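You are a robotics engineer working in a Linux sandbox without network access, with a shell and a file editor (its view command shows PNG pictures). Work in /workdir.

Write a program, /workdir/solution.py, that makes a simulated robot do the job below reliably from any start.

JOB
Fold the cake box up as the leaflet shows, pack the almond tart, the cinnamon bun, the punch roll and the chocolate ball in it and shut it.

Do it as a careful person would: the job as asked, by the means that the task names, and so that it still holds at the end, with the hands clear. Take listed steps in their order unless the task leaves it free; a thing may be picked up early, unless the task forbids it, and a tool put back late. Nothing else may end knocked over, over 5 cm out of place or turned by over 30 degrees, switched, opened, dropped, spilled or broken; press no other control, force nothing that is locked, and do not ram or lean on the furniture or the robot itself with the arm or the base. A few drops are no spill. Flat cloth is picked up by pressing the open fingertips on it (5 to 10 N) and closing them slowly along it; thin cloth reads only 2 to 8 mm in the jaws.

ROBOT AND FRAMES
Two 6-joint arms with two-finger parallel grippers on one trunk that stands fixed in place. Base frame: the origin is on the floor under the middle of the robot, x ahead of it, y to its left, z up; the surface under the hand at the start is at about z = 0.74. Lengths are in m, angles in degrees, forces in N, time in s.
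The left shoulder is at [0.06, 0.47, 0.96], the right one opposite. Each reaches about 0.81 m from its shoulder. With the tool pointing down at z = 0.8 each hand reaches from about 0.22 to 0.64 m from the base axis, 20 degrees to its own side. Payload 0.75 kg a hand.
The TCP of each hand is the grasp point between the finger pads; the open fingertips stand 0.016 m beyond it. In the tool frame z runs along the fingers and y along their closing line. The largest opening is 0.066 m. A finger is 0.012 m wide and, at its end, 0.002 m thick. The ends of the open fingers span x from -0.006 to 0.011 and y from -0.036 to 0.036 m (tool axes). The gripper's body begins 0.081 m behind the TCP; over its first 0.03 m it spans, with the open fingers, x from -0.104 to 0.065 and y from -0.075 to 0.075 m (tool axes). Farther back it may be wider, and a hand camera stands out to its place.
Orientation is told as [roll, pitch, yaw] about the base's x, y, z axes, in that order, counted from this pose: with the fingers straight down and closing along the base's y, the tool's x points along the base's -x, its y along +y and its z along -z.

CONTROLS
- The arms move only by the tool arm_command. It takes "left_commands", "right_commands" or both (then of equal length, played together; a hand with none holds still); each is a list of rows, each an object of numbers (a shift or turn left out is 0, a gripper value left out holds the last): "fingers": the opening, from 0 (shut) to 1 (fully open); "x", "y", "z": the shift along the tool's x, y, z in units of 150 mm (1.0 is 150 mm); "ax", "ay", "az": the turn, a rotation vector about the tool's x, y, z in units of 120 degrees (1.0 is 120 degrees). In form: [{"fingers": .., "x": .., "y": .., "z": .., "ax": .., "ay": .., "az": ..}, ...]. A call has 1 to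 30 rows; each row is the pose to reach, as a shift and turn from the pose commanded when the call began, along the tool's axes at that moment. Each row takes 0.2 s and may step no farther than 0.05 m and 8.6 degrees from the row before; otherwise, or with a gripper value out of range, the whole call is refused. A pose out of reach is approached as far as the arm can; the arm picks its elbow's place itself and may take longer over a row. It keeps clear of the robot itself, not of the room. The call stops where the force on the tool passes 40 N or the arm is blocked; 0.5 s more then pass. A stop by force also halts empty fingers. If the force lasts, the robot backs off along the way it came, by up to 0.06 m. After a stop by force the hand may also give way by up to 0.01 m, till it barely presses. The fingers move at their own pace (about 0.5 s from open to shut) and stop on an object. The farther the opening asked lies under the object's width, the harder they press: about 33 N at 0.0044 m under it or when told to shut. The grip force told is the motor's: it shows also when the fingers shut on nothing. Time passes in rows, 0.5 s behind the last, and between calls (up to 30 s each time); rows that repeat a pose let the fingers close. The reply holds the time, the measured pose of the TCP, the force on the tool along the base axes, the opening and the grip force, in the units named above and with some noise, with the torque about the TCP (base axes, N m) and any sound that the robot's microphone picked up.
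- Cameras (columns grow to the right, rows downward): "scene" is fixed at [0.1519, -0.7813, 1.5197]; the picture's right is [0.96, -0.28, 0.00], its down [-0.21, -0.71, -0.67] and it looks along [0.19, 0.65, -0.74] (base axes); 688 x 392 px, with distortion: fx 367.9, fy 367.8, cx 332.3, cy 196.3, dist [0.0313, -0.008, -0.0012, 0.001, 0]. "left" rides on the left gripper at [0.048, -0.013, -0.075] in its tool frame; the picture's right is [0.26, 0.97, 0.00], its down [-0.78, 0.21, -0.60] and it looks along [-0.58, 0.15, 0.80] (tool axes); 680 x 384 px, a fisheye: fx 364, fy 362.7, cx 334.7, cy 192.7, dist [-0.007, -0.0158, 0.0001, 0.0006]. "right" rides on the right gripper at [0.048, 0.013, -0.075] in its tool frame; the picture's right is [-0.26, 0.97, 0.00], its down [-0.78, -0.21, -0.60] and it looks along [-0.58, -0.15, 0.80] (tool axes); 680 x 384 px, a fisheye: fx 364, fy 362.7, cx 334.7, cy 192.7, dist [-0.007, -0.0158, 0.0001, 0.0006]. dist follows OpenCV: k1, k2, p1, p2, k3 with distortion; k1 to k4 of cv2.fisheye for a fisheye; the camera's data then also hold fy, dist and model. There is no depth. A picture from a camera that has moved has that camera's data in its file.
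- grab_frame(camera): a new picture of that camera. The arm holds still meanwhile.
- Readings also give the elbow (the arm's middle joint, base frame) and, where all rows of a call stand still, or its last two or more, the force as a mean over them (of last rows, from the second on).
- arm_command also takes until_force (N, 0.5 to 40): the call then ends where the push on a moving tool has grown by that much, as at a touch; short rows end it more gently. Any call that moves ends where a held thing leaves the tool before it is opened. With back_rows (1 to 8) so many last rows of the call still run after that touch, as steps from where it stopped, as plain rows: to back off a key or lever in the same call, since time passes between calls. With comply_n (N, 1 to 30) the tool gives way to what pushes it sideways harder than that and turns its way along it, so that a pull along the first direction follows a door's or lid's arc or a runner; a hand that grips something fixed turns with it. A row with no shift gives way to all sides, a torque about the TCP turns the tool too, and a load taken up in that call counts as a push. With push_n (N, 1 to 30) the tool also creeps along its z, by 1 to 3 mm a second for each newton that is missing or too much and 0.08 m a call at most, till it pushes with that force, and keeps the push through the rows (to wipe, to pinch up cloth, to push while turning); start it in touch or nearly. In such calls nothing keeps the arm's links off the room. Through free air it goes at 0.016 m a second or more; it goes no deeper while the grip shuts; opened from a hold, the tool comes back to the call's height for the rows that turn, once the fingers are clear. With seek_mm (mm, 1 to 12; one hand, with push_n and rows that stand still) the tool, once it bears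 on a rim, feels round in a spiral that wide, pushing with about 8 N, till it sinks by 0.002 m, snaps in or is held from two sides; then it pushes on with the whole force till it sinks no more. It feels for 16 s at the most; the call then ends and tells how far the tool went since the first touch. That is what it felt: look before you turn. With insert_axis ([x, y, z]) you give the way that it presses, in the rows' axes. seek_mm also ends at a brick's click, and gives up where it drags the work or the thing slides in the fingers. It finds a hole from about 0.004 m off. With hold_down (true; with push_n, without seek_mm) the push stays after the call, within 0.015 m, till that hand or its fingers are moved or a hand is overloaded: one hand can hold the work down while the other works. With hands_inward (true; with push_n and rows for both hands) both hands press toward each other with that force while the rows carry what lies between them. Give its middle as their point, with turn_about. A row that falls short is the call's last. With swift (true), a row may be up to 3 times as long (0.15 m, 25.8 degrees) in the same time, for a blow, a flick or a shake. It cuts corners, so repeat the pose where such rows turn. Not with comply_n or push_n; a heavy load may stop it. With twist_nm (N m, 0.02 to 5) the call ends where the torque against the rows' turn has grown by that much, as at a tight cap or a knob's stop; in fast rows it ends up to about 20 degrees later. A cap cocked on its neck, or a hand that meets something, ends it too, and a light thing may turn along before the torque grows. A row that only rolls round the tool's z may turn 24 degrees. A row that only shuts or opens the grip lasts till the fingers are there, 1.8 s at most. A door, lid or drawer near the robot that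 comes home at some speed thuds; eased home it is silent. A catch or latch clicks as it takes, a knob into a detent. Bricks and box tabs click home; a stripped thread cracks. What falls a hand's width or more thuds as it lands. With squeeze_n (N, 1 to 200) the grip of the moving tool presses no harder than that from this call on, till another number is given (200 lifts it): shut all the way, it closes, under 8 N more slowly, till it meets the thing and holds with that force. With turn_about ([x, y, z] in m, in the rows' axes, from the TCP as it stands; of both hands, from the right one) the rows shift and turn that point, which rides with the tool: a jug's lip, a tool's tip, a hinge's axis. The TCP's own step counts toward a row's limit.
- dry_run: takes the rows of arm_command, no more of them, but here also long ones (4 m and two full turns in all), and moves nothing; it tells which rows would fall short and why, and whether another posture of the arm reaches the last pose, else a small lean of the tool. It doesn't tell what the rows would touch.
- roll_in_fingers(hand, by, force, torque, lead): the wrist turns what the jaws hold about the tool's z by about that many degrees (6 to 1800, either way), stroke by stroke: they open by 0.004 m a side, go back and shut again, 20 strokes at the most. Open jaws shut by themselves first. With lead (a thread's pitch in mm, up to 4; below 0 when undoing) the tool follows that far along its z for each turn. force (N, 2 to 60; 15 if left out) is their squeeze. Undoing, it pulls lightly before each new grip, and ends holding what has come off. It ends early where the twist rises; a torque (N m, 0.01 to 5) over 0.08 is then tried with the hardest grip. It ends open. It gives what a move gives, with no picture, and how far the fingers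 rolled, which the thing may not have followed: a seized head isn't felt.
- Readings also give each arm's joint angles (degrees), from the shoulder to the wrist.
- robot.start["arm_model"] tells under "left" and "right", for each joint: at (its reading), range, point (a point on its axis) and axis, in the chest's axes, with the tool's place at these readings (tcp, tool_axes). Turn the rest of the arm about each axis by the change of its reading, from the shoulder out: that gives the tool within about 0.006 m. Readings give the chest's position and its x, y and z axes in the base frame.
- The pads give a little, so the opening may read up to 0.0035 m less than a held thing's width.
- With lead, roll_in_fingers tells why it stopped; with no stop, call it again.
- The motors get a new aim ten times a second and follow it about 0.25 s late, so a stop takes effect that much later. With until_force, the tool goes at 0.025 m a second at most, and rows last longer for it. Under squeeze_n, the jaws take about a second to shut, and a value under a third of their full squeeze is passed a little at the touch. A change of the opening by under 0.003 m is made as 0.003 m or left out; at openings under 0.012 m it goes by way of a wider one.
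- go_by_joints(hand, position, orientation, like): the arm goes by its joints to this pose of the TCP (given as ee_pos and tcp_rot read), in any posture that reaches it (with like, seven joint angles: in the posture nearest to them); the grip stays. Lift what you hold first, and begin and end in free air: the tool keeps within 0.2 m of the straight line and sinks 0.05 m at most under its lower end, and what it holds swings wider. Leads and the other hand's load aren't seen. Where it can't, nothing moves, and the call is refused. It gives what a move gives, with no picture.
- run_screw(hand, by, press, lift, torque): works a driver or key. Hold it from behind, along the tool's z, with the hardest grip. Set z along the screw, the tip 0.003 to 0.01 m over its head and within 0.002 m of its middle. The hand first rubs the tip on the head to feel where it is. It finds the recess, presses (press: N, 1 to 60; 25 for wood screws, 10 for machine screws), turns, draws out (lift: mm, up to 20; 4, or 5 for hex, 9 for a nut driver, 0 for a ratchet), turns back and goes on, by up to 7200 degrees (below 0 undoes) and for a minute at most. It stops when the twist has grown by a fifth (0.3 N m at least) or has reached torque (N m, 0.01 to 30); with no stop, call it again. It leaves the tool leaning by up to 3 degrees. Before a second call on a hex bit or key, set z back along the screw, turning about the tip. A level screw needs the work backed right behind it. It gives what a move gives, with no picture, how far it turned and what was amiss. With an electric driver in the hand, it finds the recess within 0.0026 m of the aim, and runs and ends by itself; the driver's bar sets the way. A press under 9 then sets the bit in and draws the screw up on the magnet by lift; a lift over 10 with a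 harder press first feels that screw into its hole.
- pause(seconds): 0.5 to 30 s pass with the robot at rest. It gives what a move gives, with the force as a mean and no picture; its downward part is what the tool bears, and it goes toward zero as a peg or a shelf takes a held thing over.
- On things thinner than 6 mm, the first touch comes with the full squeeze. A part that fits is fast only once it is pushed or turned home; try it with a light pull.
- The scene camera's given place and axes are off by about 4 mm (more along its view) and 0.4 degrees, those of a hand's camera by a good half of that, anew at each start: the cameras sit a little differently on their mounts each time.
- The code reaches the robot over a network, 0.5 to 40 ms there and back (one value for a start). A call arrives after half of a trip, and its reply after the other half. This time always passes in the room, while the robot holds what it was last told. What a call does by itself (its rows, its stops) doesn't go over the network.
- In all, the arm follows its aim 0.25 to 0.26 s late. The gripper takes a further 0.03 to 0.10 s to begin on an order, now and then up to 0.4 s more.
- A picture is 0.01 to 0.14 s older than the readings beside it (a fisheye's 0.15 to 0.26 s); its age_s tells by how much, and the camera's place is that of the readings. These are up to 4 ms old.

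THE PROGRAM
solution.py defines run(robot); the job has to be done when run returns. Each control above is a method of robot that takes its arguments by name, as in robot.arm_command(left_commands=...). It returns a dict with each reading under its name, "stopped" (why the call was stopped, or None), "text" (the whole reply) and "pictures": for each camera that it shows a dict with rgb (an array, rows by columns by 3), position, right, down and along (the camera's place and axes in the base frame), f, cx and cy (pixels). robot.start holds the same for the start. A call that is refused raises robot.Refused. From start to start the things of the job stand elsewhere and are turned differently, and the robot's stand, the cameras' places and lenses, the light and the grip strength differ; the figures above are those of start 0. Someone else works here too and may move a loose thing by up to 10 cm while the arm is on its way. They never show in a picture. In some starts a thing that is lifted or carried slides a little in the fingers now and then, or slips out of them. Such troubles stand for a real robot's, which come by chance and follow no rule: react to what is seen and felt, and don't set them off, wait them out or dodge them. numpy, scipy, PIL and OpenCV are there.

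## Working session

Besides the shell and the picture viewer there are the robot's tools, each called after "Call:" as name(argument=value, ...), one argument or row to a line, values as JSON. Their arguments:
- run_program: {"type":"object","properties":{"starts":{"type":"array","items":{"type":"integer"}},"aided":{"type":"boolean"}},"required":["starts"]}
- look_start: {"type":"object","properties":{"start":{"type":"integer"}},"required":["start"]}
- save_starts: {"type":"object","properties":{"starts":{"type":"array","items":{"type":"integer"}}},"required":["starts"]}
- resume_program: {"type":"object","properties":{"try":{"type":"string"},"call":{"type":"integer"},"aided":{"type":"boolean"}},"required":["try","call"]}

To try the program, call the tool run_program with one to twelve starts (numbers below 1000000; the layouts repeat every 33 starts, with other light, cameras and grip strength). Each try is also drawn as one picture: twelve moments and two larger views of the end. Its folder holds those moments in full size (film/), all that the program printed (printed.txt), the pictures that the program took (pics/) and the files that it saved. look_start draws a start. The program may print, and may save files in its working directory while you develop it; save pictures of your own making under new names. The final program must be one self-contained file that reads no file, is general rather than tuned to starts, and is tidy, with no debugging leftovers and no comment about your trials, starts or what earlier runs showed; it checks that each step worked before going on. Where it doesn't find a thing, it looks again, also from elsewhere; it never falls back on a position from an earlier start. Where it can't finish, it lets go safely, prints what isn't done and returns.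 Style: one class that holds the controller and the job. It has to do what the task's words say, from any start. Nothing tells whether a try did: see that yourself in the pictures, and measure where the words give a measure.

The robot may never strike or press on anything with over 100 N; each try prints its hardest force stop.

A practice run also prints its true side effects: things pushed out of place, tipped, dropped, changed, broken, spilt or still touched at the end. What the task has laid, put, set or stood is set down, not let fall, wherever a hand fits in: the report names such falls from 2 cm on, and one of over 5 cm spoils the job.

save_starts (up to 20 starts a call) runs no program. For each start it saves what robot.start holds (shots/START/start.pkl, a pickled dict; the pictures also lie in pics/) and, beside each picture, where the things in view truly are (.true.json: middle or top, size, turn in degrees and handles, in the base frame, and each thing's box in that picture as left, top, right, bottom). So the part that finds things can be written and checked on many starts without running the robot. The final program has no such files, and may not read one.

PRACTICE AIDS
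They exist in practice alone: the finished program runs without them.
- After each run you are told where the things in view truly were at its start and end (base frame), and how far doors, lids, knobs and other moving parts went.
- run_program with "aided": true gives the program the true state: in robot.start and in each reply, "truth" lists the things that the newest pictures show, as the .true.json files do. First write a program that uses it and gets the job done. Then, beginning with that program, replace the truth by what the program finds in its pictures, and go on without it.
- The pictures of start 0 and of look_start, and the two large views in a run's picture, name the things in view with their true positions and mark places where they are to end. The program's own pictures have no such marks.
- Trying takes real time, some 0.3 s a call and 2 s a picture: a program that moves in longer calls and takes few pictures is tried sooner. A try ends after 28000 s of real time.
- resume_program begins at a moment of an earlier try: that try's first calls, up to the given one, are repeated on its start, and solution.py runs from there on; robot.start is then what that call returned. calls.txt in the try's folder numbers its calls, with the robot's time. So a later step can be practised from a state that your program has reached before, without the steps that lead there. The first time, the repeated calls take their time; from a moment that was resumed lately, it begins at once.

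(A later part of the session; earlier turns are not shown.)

```bash
cd /workdir && sed -n 1340,1757p solution.py
```

```text
                self.move('right', [pose(share) for share in arc(0, 1, 0.07)], wait=1)
                self.move('right', [pose(share) for share in arc(1, 0.5, 0.07)], wait=1)
            self.take_off('right', 30)
            self.release('left')
            self.survey(guesses=[{'back': back, 'lid': lid} for back, lid in ((20, -1), (32, -1), (20, -12), (10, -1), (0, 0))])
            if self.angle('back') > 10:
                return
        raise Trouble('the back wall does not come up')

    def lid_point(self, wall, lid, flap, name, y):
        """Where (Y, Z) in the box's frame the outer face of the lid or its flap lies at these angles."""
        x = np.zeros(SIZE)
        x[[CREASE['back'], CREASE['lid'], CREASE['flap']]] = wall, lid, flap
        R, t = panel_frames(x)[name]
        return (t + R @ [0, y, -1])[1:] - [0, TABLE]

    def behind_lid(self, wall, lid, reach=21, lean=0, span=66):
        """The right hand's pose with one fingertip behind the lid, `reach` from its end, and the other before it."""
        straddle = self.straddle('right', self.at([0, 0, 0]), self.along(EY), outer=True, slant=-self.layout['slant'])
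        if wall + lid >= 90:
            return straddle(*self.lid_point(wall, lid, 0, 'lid', 307 - reach), -lean, span)
        lean = np.clip(0.7 * (70 - wall - lid), 0, 35)
        return straddle(*(self.lid_point(wall, lid, 0, 'lid', 307) - (reach + lean / 4) * turn(EZ, lean)[1::-1, 0]), -lean, span)

    def lower_lid(self):
        """One right fingertip gets under the lid's end, pushes the lid over and hands it to the left."""
        wall, lid = self.angle('back'), self.angle('lid')
        p, R, _ = self.behind_lid(wall, lid)
        p = p + 12 * unit(self.along(EY) - R[:, 2] * (R[:, 2] @ self.along(EY)))
        p[2] = max(p[2], TABLE + 42)
        self.hover('right', p - 90 * R[:, 2], R, p[2] - TABLE + 90)
        self.move('right', [(p, R, 66)])
        self.move('right', [self.behind_lid(angle, lid) for angle in arc(wall, 90, 6)], speed=15, wait=1)
        # The other finger passes over the flap's edge before the hand slides back along the lid.
        self.move('right', [self.behind_lid(90, angle, 20, angle) for angle in arc(max(lid, 0), 45, 5)], speed=12, wait=1)
        self.move('right', [self.behind_lid(90, 45 + 21 * share, 20 + 64 * share, 45, 66 - 50 * share ** 2)
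                            for share in arc(0, 1, 0.1)], speed=10, jaws=8, wait=1)
        self.expect('back', 90, 2)
        self.take_lid(66)
        p, R = self.tool('right')
        self.move('right', [(p + 15 * EZ, R, None)])

    def on_lid(self, lid, reach, lean, span):
        """The left hand's pose with one fingertip on the lid, `reach` from its end, and the other toward the flap."""
        straddle = self.straddle('left', self.at([0, 0, 0]), self.along(EY), outer=True)
        return straddle(*self.lid_point(87, lid, 0, 'lid', 307 - reach), lean, span)

    def take_lid(self, lid):
        """The left hand comes down on the lid's end, with one fingertip on each side of the flap's crease."""
        p, R, span = self.on_lid(lid - 6, 20, 12, 46)
        self.hover('left', p - 30 * self.along(EY), R, p[2] - TABLE + 40, span)
        self.move('left', [self.on_lid(angle, 20, 12, span) for angle in (lid - 6, *arc(lid - 6, 72, 6))], speed=12, wait=1)

    def front_box(self):
        """One left fingertip stands before the box, so that it cannot slide away from the right hand."""
        pose = self.straddle('left', self.at([0, 0, 0]), self.along(-EY))
        self.hover('left', *pose(160, 0, -55, 16)[:2], opening=16)
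        self.move('left', [pose(120, 38, -55, 16), pose(91, 38, -55, 16)], speed=15)

    def back_box(self):
        """One right fingertip pushes the back wall upright, and the other keeps the lid from rising."""
        pose = self.straddle('right', self.at([0, 0, 0]), self.along(EY), outer=True, slant=-self.layout['slant'])
        behind = 105 + 52 * np.cos(np.radians(self.angle('back')))
        if self.in_box(self.tool('right')[0])[1] > 150:
            self.hover('right', *pose(behind + 60, 0, -65, 64)[:2], 130)
        self.move('right', [pose(behind + 10, 70, -65, 64), pose(behind, 37, -65, 64)])
        self.move('right', [pose(89, 37, -65, 64), pose(89, 37, -41, 64)], speed=6, spin=4, wait=1)
        self.trim('right', 1.5, 2)

    def tuck_flap(self, most):
        """The left fingers fold the flap under the lid by this much and put it in behind the front."""
        def pose(lid, fold, reach, touch):
            across = self.lid_point(87, lid, 0, 'lid', 307 - reach) - self.lid_point(87, lid, fold, 'flap', 307 + touch)
            return self.on_lid(lid, reach, np.degrees(np.arctan2(across[1], across[0])), np.linalg.norm(across))
        for share in arc(0, 1, 0.26):
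            self.move('left', [pose(72, 53 + share * (most - 53), 20 + 24 * share, 32 - 5 * share)], speed=4, spin=4, jaws=3.1, wait=1)
            if self.grip('left') > 10:
                raise Stopped('the flap does not fold')
        self.trim('left')
        self.move('left', [pose(80, most - 2, 44, 26)], speed=3, wait=1)
        self.move('left', [self.on_lid(81, 36, 12, 66), self.on_lid(85, 34, 8, 66)], speed=4, spin=4, jaws=7, wait=1)

    def press_lid(self):
        """One left fingertip presses the lid home; returns whether it has got there."""
        self.hover('left', *self.on_lid(80, 31, 5, 66)[:2], 150)
        self.move('left', [self.on_lid(78, 31, 5, 66)])
        for lid, force in ((88, 2), (91, 4), (91, 9)):
            pose = self.on_lid(lid, 31, 5, 66)
            self.move('left', [pose], speed=5, spin=4, press=force, wait=1)
            if lid > 90 and self.tool('left')[0][2] < pose[0][2] + 2:
                return True
        return False

    def leave_lid(self, hand):
        """Draws a hand away along its fingers, slowly since the lid may follow, and lifts it."""
        p, R = self.tool(hand)
        if p[2] < TABLE + 215:
            p = p - 70 * R[:, 2]
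            with suppress(Stopped):
                self.move(hand, [(*self.leaned(hand, p, R), 66)], speed=10)
                self.move(hand, [(*self.leaned(hand, np.r_[(p - 50 * R[:, 2])[:2], max(p[2], TABLE + 200)], R), None)])

    def see_lid(self, states):
        """Finds from the front how the lid stands; returns whether it stays down, as only its flap tucked in makes it."""
        guesses = [dict(zip(('back', 'lid', 'flap'), state)) for state in states]
        shot = self.inspect(self.at([0, -70, 0]), turn(EZ, self.x[BOX + 2] + 90) @ DOWN, guesses=guesses, doubt=6, hand='left', height=250)
        shown = max(self.spot_pastry(shot, name, self.at([*PASTRIES[name][3], 0]), 15)[1] for name in PASTRIES)
        return self.angle('back') > 82 and self.angle('back', 'lid') > 165 and shown < 0.5

    def shut_lid(self):
        """Brings the lid down and tucks its flap in; returns whether it has then been pressed home."""
        if self.angle('back', 'lid') < 70:
            self.lower_lid()
        else:
            self.front_box()
        self.back_box()
        for most in (108, 112, 116, 112):
            self.leave_lid('left')
            if self.see_lid(LID_DOWN):
                return self.press_lid()
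            with suppress(Stopped):
                self.take_lid(min(self.angle('back', 'lid') - 87, 72))
                self.tuck_flap(most)
        return False

    # ---- the pastries

    def scan(self, x, yaw, height, least):
        """Sweeps the table with the hand cameras for free room and for what looks most like each missing pastry."""
        scores = {name: least for name in PASTRIES if name not in self.places}
        for y in (330, 190, 50, -80, -220):
            hand, other = HANDS[::1 if y > 0 else -1]
            if y < 0 and min(scores.values(), default=1) > 0.7:
                break
            self.park(other)
            if self.overlook(hand, np.array([x, y, TABLE]), turn(EZ, yaw * SIDE[hand]) @ DOWN, height):
                shot = self.photo(hand)
                self.map_table(shot)
                for name in scores:
                    place, score = self.spot_pastry(shot, name, np.array([460, y]), 265)
                    if score > scores[name]:
                        scores[name], self.places[name] = score, place

    def look_at(self, name):
        """Looks closely at where a pastry was last seen; returns the hand that has found it there, if any."""
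        for _ in range(3):
            target = np.r_[self.places[name][:2], TABLE]
            hand, other = HANDS[::1 if stretch('left', target) < max(690, stretch('right', target)) else -1]
            self.park(other)
            for _ in self.vantages(hand, target, turn(EZ, (90 if target[0] < 300 else 30) * SIDE[hand]) @ DOWN):
                shot = self.photo(hand)
                place, score = self.spot_pastry(shot, name, target, 30)
                if score > 0.55 and abs(place[:2] - target[:2]).max() < 22:
                    self.places[name] = place
                    return hand
                place, score = self.spot_pastry(shot, name, target, 140)
                if score > 0.65:
                    self.places[name] = place
                    break
            else:
                return None
        return None

    def find(self, name):
        """Finds a pastry, searching the table if it is not where it was; returns the hand that is best placed for it."""
        for sweep in (None, (400, 90, 260), (330, 90, 170), (450, 90, 170), (560, 60, 170), (390, 120, 150), (270, 90, 150)):
            if sweep:
                self.places.pop(name, None)
                self.scan(*sweep, 0.3)
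            hand = name in self.places and self.look_at(name)
            if hand:
                return hand
        raise Trouble(f'the {name} is not found')

    def room(self, point, but):
        """How far a point lies from the box's walls, once they stand, and from all pastries but one."""
        gaps = [np.linalg.norm(point[:2] - place[:2]) - PASTRIES[name][0] / 2 for name, place in self.places.items() if name != but]
        if self.angle('front') > 45:
            gaps.append(abs(abs(self.in_box(point)).max() - 83) - 8)
        return min(gaps, default=200)

    def in_box(self, point):
        return (point[:2] - self.x[BOX:BOX + 2]) @ turn(EZ, self.x[BOX + 2])[:2, :2]

    def in_the_way(self, point, margin=0.0):
        """How far a point lies inside the room that the work needs."""
        normal, distance = self.layout['waiting']
        card = np.linalg.norm(self.in_box(point) - EDGE_PLACE[:, :2], axis=1).min() if self.angle('front') < 45 else np.inf
        return np.maximum(np.array([distance - point[:2] @ normal, 265 - point[0], 50 - card]) + margin, 0).sum()

    def grasps(self, hand, name, shift=0.0):
        """The ways to grip a pastry across its width and shift it, as (cost, TCP, axes, opening), the best first."""
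        length, width, height = PASTRIES[name][:3]
        centre, is_round, found = np.r_[self.places[name][:2], TABLE + height / 2], length < width + 5, []
        outward = np.cross(unit(np.r_[(centre - SHOULDER[hand])[:2], 0]), EZ)
        axes = [EY] if centre[0] < 270 else [turn(EZ, swing) @ outward for swing in (0, 30, -30)]
        for spin in range(0, 360, 20) if is_round else (55, 70, 90, 110, 125, 235, 250, 270, 290, 305):
            across = turn(EZ, self.places[name][2] + spin) @ EX
            for lean, axis in product(range(0, 52, 3), axes):
                R = turn(axis, lean) @ np.c_[np.cross(across, -EZ), across, -EZ]
                slant = abs(R[2, 1])
                gap = min(66, width + np.clip(30 - 55 * slant, 10, 22))
                depth = (height / 2 - 4 + 3 * slant - gap / 2 * slant) / -R[2, 2]
                p = centre - R @ (TIP - depth * EZ)
                body = p + BODY @ R.T
                if stretch(hand, p + shift, R) < 585 and body[:, 2].min() > TABLE + 10 and self.reaches(hand, p, R):
                    low = [centre + s * (gap / 2 + 9) * across for s in (1, -1)] + list(body[body[:, 2] < TABLE + 38])
                    room = min(self.room(at + way, name) for at in low for way in (0, shift))
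                    cost = 120 * slant + 0.5 * lean + 4 * max(20 - room, 0) + (0 if is_round else abs(spin % 180 - 90)) \
                        + 0.05 * abs(self.joints_for(hand, p, R)[5])
                    found.append((cost, p, R, gap))
                    break
        return sorted(found, key=lambda grasp: grasp[0])

    def take(self, hand, name, p, R, gap):
        """Makes sure that a pastry is still there, and closes the fingers gently on it."""
        self.hover(hand, p + 90 * R[:, 2] / R[2, 2], R)
        self.move(hand, [(p + 45 * R[:, 2] / R[2, 2], R, gap)])
        shot, place = self.photo(hand), self.places[name][:2].copy()
        seen, score = self.spot_pastry(shot, name, place, 30)
        # The hand's shadow may hide it; then it counts as there once it has been found in the same place again.
        if (score < 0.35 or np.linalg.norm(seen[:2] - place) > 12) and np.linalg.norm(place - self.doubted) > 5:
            self.doubted = place
            return False
        self.doubted = np.zeros(2)
        self.move(hand, [(p - 6 * R[:, 2], R, gap), (p, R, gap)], wait=1)
        self.trim(hand, 2, 1)
        for wait in (9, 2, 2, 2, 2, 2):
            before = self.opening(hand)
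            self.move(hand, [(p, R, 0)], wait=wait, squeeze_n=PASTRIES[name][4])
            if before - self.opening(hand) < 1:
                if before < PASTRIES[name][1] + 2:
                    break
                # Fingertips that drag on the table stop the jaws early.
                p = p + 2 * EZ
        return self.holds(hand, name)

    def transfer(self, hand, name, grasp, way, spot):
        """Carries a pastry along (TCP, axes) poses and sets it down at the last, which puts it at `spot`."""
        try:
            if self.take(hand, name, *grasp):
                for poses, speed, place in ((way[:1], 25, self.places[name]), (way[1:-1], 25, spot), (way[-1:], 5, spot)):
                    self.move(hand, [(*pose, 0) for pose in poses], speed=speed, wait=1, again=0)
                    if not self.holds(hand, name):
                        break
                    self.places[name][:2] = place[:2]
        except Stopped:
            here, R = self.tool(hand)
            self.places[name][:2] = here[:2]
            if self.holds(hand, name) and here[2] > way[-1][0][2] + 8:
                with suppress(Stopped):
                    self.move(hand, [(np.r_[here[:2], way[-1][0][2]], R, 0)], speed=8, wait=1)
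        p, R = self.tool(hand, self.goal[hand])
        gap = min(66, max(self.opening(hand), PASTRIES[name][1]) + 8)
        self.move(hand, [(p, R, gap)], steady=True, wait=2)
        self.move(hand, [(p - 30 * R[:, 2], R, gap), (*self.leaned(hand, p - 30 * R[:, 2] + 60 * EZ, R), gap)], squeeze_n=200)

    def holds(self, hand, name):
        return self.opening(hand) > 0.55 * PASTRIES[name][1]

    def set_aside(self, hand, name, attempt):
        """The left hand moves a pastry to free room among the waiting ones; the right brings it to the left.

        Returns whether there is a better place for it than where it lies.
        """
        centre = self.places[name][:2].copy()

        def cost(spot):
            return (10 if hand == 'left' else 0.5) * self.in_the_way(spot, 15) + 0.5 * np.linalg.norm(spot - centre) \
                + max(stretch('left', spot), 530) + 2 * max(stretch(hand, spot), 575) \
                - 3 * min(self.room(spot, name), 58) - 4 * min(self.on_table(spot), 40)
        spots = [spot for spot in MAP_CORNER + MAP_STEP * np.argwhere(np.ones(MAP_SHAPE))
                 if self.on_table(spot) > 24 and self.room(spot, name) > PASTRIES[name][0] / 2 + 10 and stretch(hand, spot) < 700]
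        spots.sort(key=cost)
        for spot in spots[:24:3] + spots[24:120:12]:
            shift = np.r_[spot - centre, 1]
            if np.linalg.norm(shift) < 16:
                return False
            grasps = self.grasps(hand, name, shift)
            for _, p, R, gap in grasps[attempt:] + grasps[:attempt]:
                if self.reaches(hand, p + shift, R):
                    way = [(p + 40 * EZ, R)] + [(p + shift + rise * EZ, R) for rise in (40, 8, 0)]
                    self.transfer(hand, name, (p, R, gap), way, spot)
                    return True
        raise Trouble(f'there is no room for the {name} within reach')

    def stow(self, name):
        """Sets a pastry into its corner of the box, with the fingers closing along the diagonal."""
        corner = np.array([*PASTRIES[name][3], 0])
        centre, spot, plans = np.r_[self.places[name][:2], TABLE], self.at(corner), []
        for cost, p, R, gap in self.grasps('left', name, spot - centre):
            for across in (self.along(corner), self.along(-corner)):
                spin = wrap(np.degrees(np.arctan2(across[1], across[0]) - np.arctan2(R[1, 1], R[0, 1])))
                end, axes = spot + turn(EZ, spin) @ (p - centre) + 3 * EZ, turn(EZ, spin) @ R
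                first, last = self.joints_for('left', p, R), self.joints_for('left', end + 62 * EZ, axes)
                if last is not None and stretch('left', end, axes) < 592 and abs(last[5]) < 165 and abs(last[5] - first[5]) < 170:
                    plans.append((cost + 0.1 * abs(spin), p, R, gap, end, axes))
        if not plans:
            raise Trouble('the box is out of reach')
        _, p, R, gap, end, axes = min(plans, key=lambda plan: plan[0])
        # The pastry stays low until it nears the box's wall.
        middle = self.at([0, 0, 0])
        near = p + max(0, 1 - 170 / np.linalg.norm((p - middle)[:2])) * np.r_[(middle - p)[:2], 0]
        way = [(p + 40 * EZ, R), (near + 40 * EZ, R), (near + 66 * EZ, R), (near + 66 * EZ, R), (end + 63 * EZ, axes),
               (end + 8 * EZ, axes), (end, axes)]
        self.transfer('left', name, (p, R, gap), way, spot)

    def clear_away(self, name):
        """Brings a pastry to where it waits for the box."""
        for attempt in range(6):
            hand = self.find(name)
            waits = not self.in_the_way(self.places[name], -15 * (attempt > 0)) and stretch('left', self.places[name][:2]) < 690
            if waits or not self.set_aside(hand, name, attempt // 2):
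                return
        raise Trouble(f'the {name} stays in the way')

    def pack(self, name):
        for attempt in range(7):
            if abs(self.in_box(self.places[name])).max() > 80:
                self.park('right')
                self.inspect(self.at([0, -20, 0]), turn(EZ, -30) @ DOWN, hand='left')
            hand = self.find(name)
            place = self.in_box(self.places[name])
            if np.linalg.norm(place - PASTRIES[name][3]) < 20:
                return
            far = stretch('left', self.places[name][:2]) > 615 and attempt < 3
            awkward = abs(place).max() > 80 and (far or hand == 'right' or self.in_the_way(self.places[name], -30))
            if not (awkward and self.set_aside(hand, name, attempt // 2)):
                self.stow(name)
        raise Trouble(f'the {name} does not get into the box')

    # ---- the job

    def prepare(self):
        self.find_blank()
        for hand, other in (HANDS[::-1], HANDS):
            self.park(other)
            self.calibrate(hand)
        self.scan(400, 90, 260, 0.55)
        # A table that stands at an angle leaves a gap in front of the left arm.
        self.layout = SQUARE if self.on_table((290, 200)) > -25 else OBLIQUE
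        for name in [name for name in PASTRIES if name not in self.places]:
            self.find(name)
        # The long pastries go first and get the nearest places, since they leave the hand least freedom.
        for name in sorted(PASTRIES, key=lambda name: PASTRIES[name][1] - PASTRIES[name][0]):
            self.clear_away(name)
        self.park('left')

    def shut_box(self):
        self.park('left')
        self.survey()
        for _ in range(3):
            home = False
            with suppress(Trouble):
                home = self.shut_lid()
            for hand in HANDS:
                self.leave_lid(hand)
                self.park(hand)
            self.call('pause', seconds=10)
            if self.see_lid(LID_DOWN + LID_UP) and home:
                return
            if self.angle('back', 'lid') < 70:
                self.carry('packing')
        raise Trouble('the lid does not stay shut')

    def steps(self):
        """The job in the leaflet's order: what is done, at which station, and how."""
        return [('make room', None, self.prepare),
                ('right side up', 'sides', partial(self.fold_wall, 'side+')),
                ('left side up', 'sides', partial(self.fold_wall, 'side-')),
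                ('right front ear in', 'ears', partial(self.fold_ear, 'ear+')),
                ('left front ear in', 'ears', partial(self.fold_ear, 'ear-')),
                ('front edge off the table', 'ears', partial(self.lift_flap, 'inner')),
                ('front wall up and locked', 'front', self.fold_front),
                ('back ears in', 'heels', self.fold_heels),
                ('lid flap up', 'lid', partial(self.lift_flap, 'flap')),
                ('right lid wing up', 'lid', partial(self.fold_wall, 'wing+')),
                ('left lid wing up', 'far wing', partial(self.fold_wall, 'wing-')),
                ('back wall up', 'back', self.raise_lid),
                *((f'pack the {name}', None if k else 'packing', partial(self.pack, name)) for k, name in enumerate(PASTRIES)),
                ('shut the lid', None, self.shut_box)]

    def perform(self, station, action, retries=2):
        """Does a step at its station; if it fails, lets go, finds the box again and starts that step afresh."""
        try:
            if station:
                self.carry(station)
            action()
        except Trouble:
            if not retries:
                raise
            self.withdraw()
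            with suppress(Trouble):
                self.survey(shift=10, yaw=4)
            self.perform(station, action, retries - 1)

    def withdraw(self):
        """Lets go of whatever the hands touch and takes them away."""
        for hand in HANDS:
            with suppress(Trouble):
                if self.tool(hand)[0][2] < TABLE + 150:
                    self.take_off(hand, 66)
            with suppress(Trouble):
                self.park(hand)

    def run(self):
        steps = self.steps()
        try:
            while steps:
                self.perform(*steps[0][1:])
                steps.pop(0)
        except Trouble as trouble:
            print(f'Stopped because {trouble}. Not done:', ', '.join(step[0] for step in steps))
        self.withdraw()


def run(robot):
    Job(robot).run()
```

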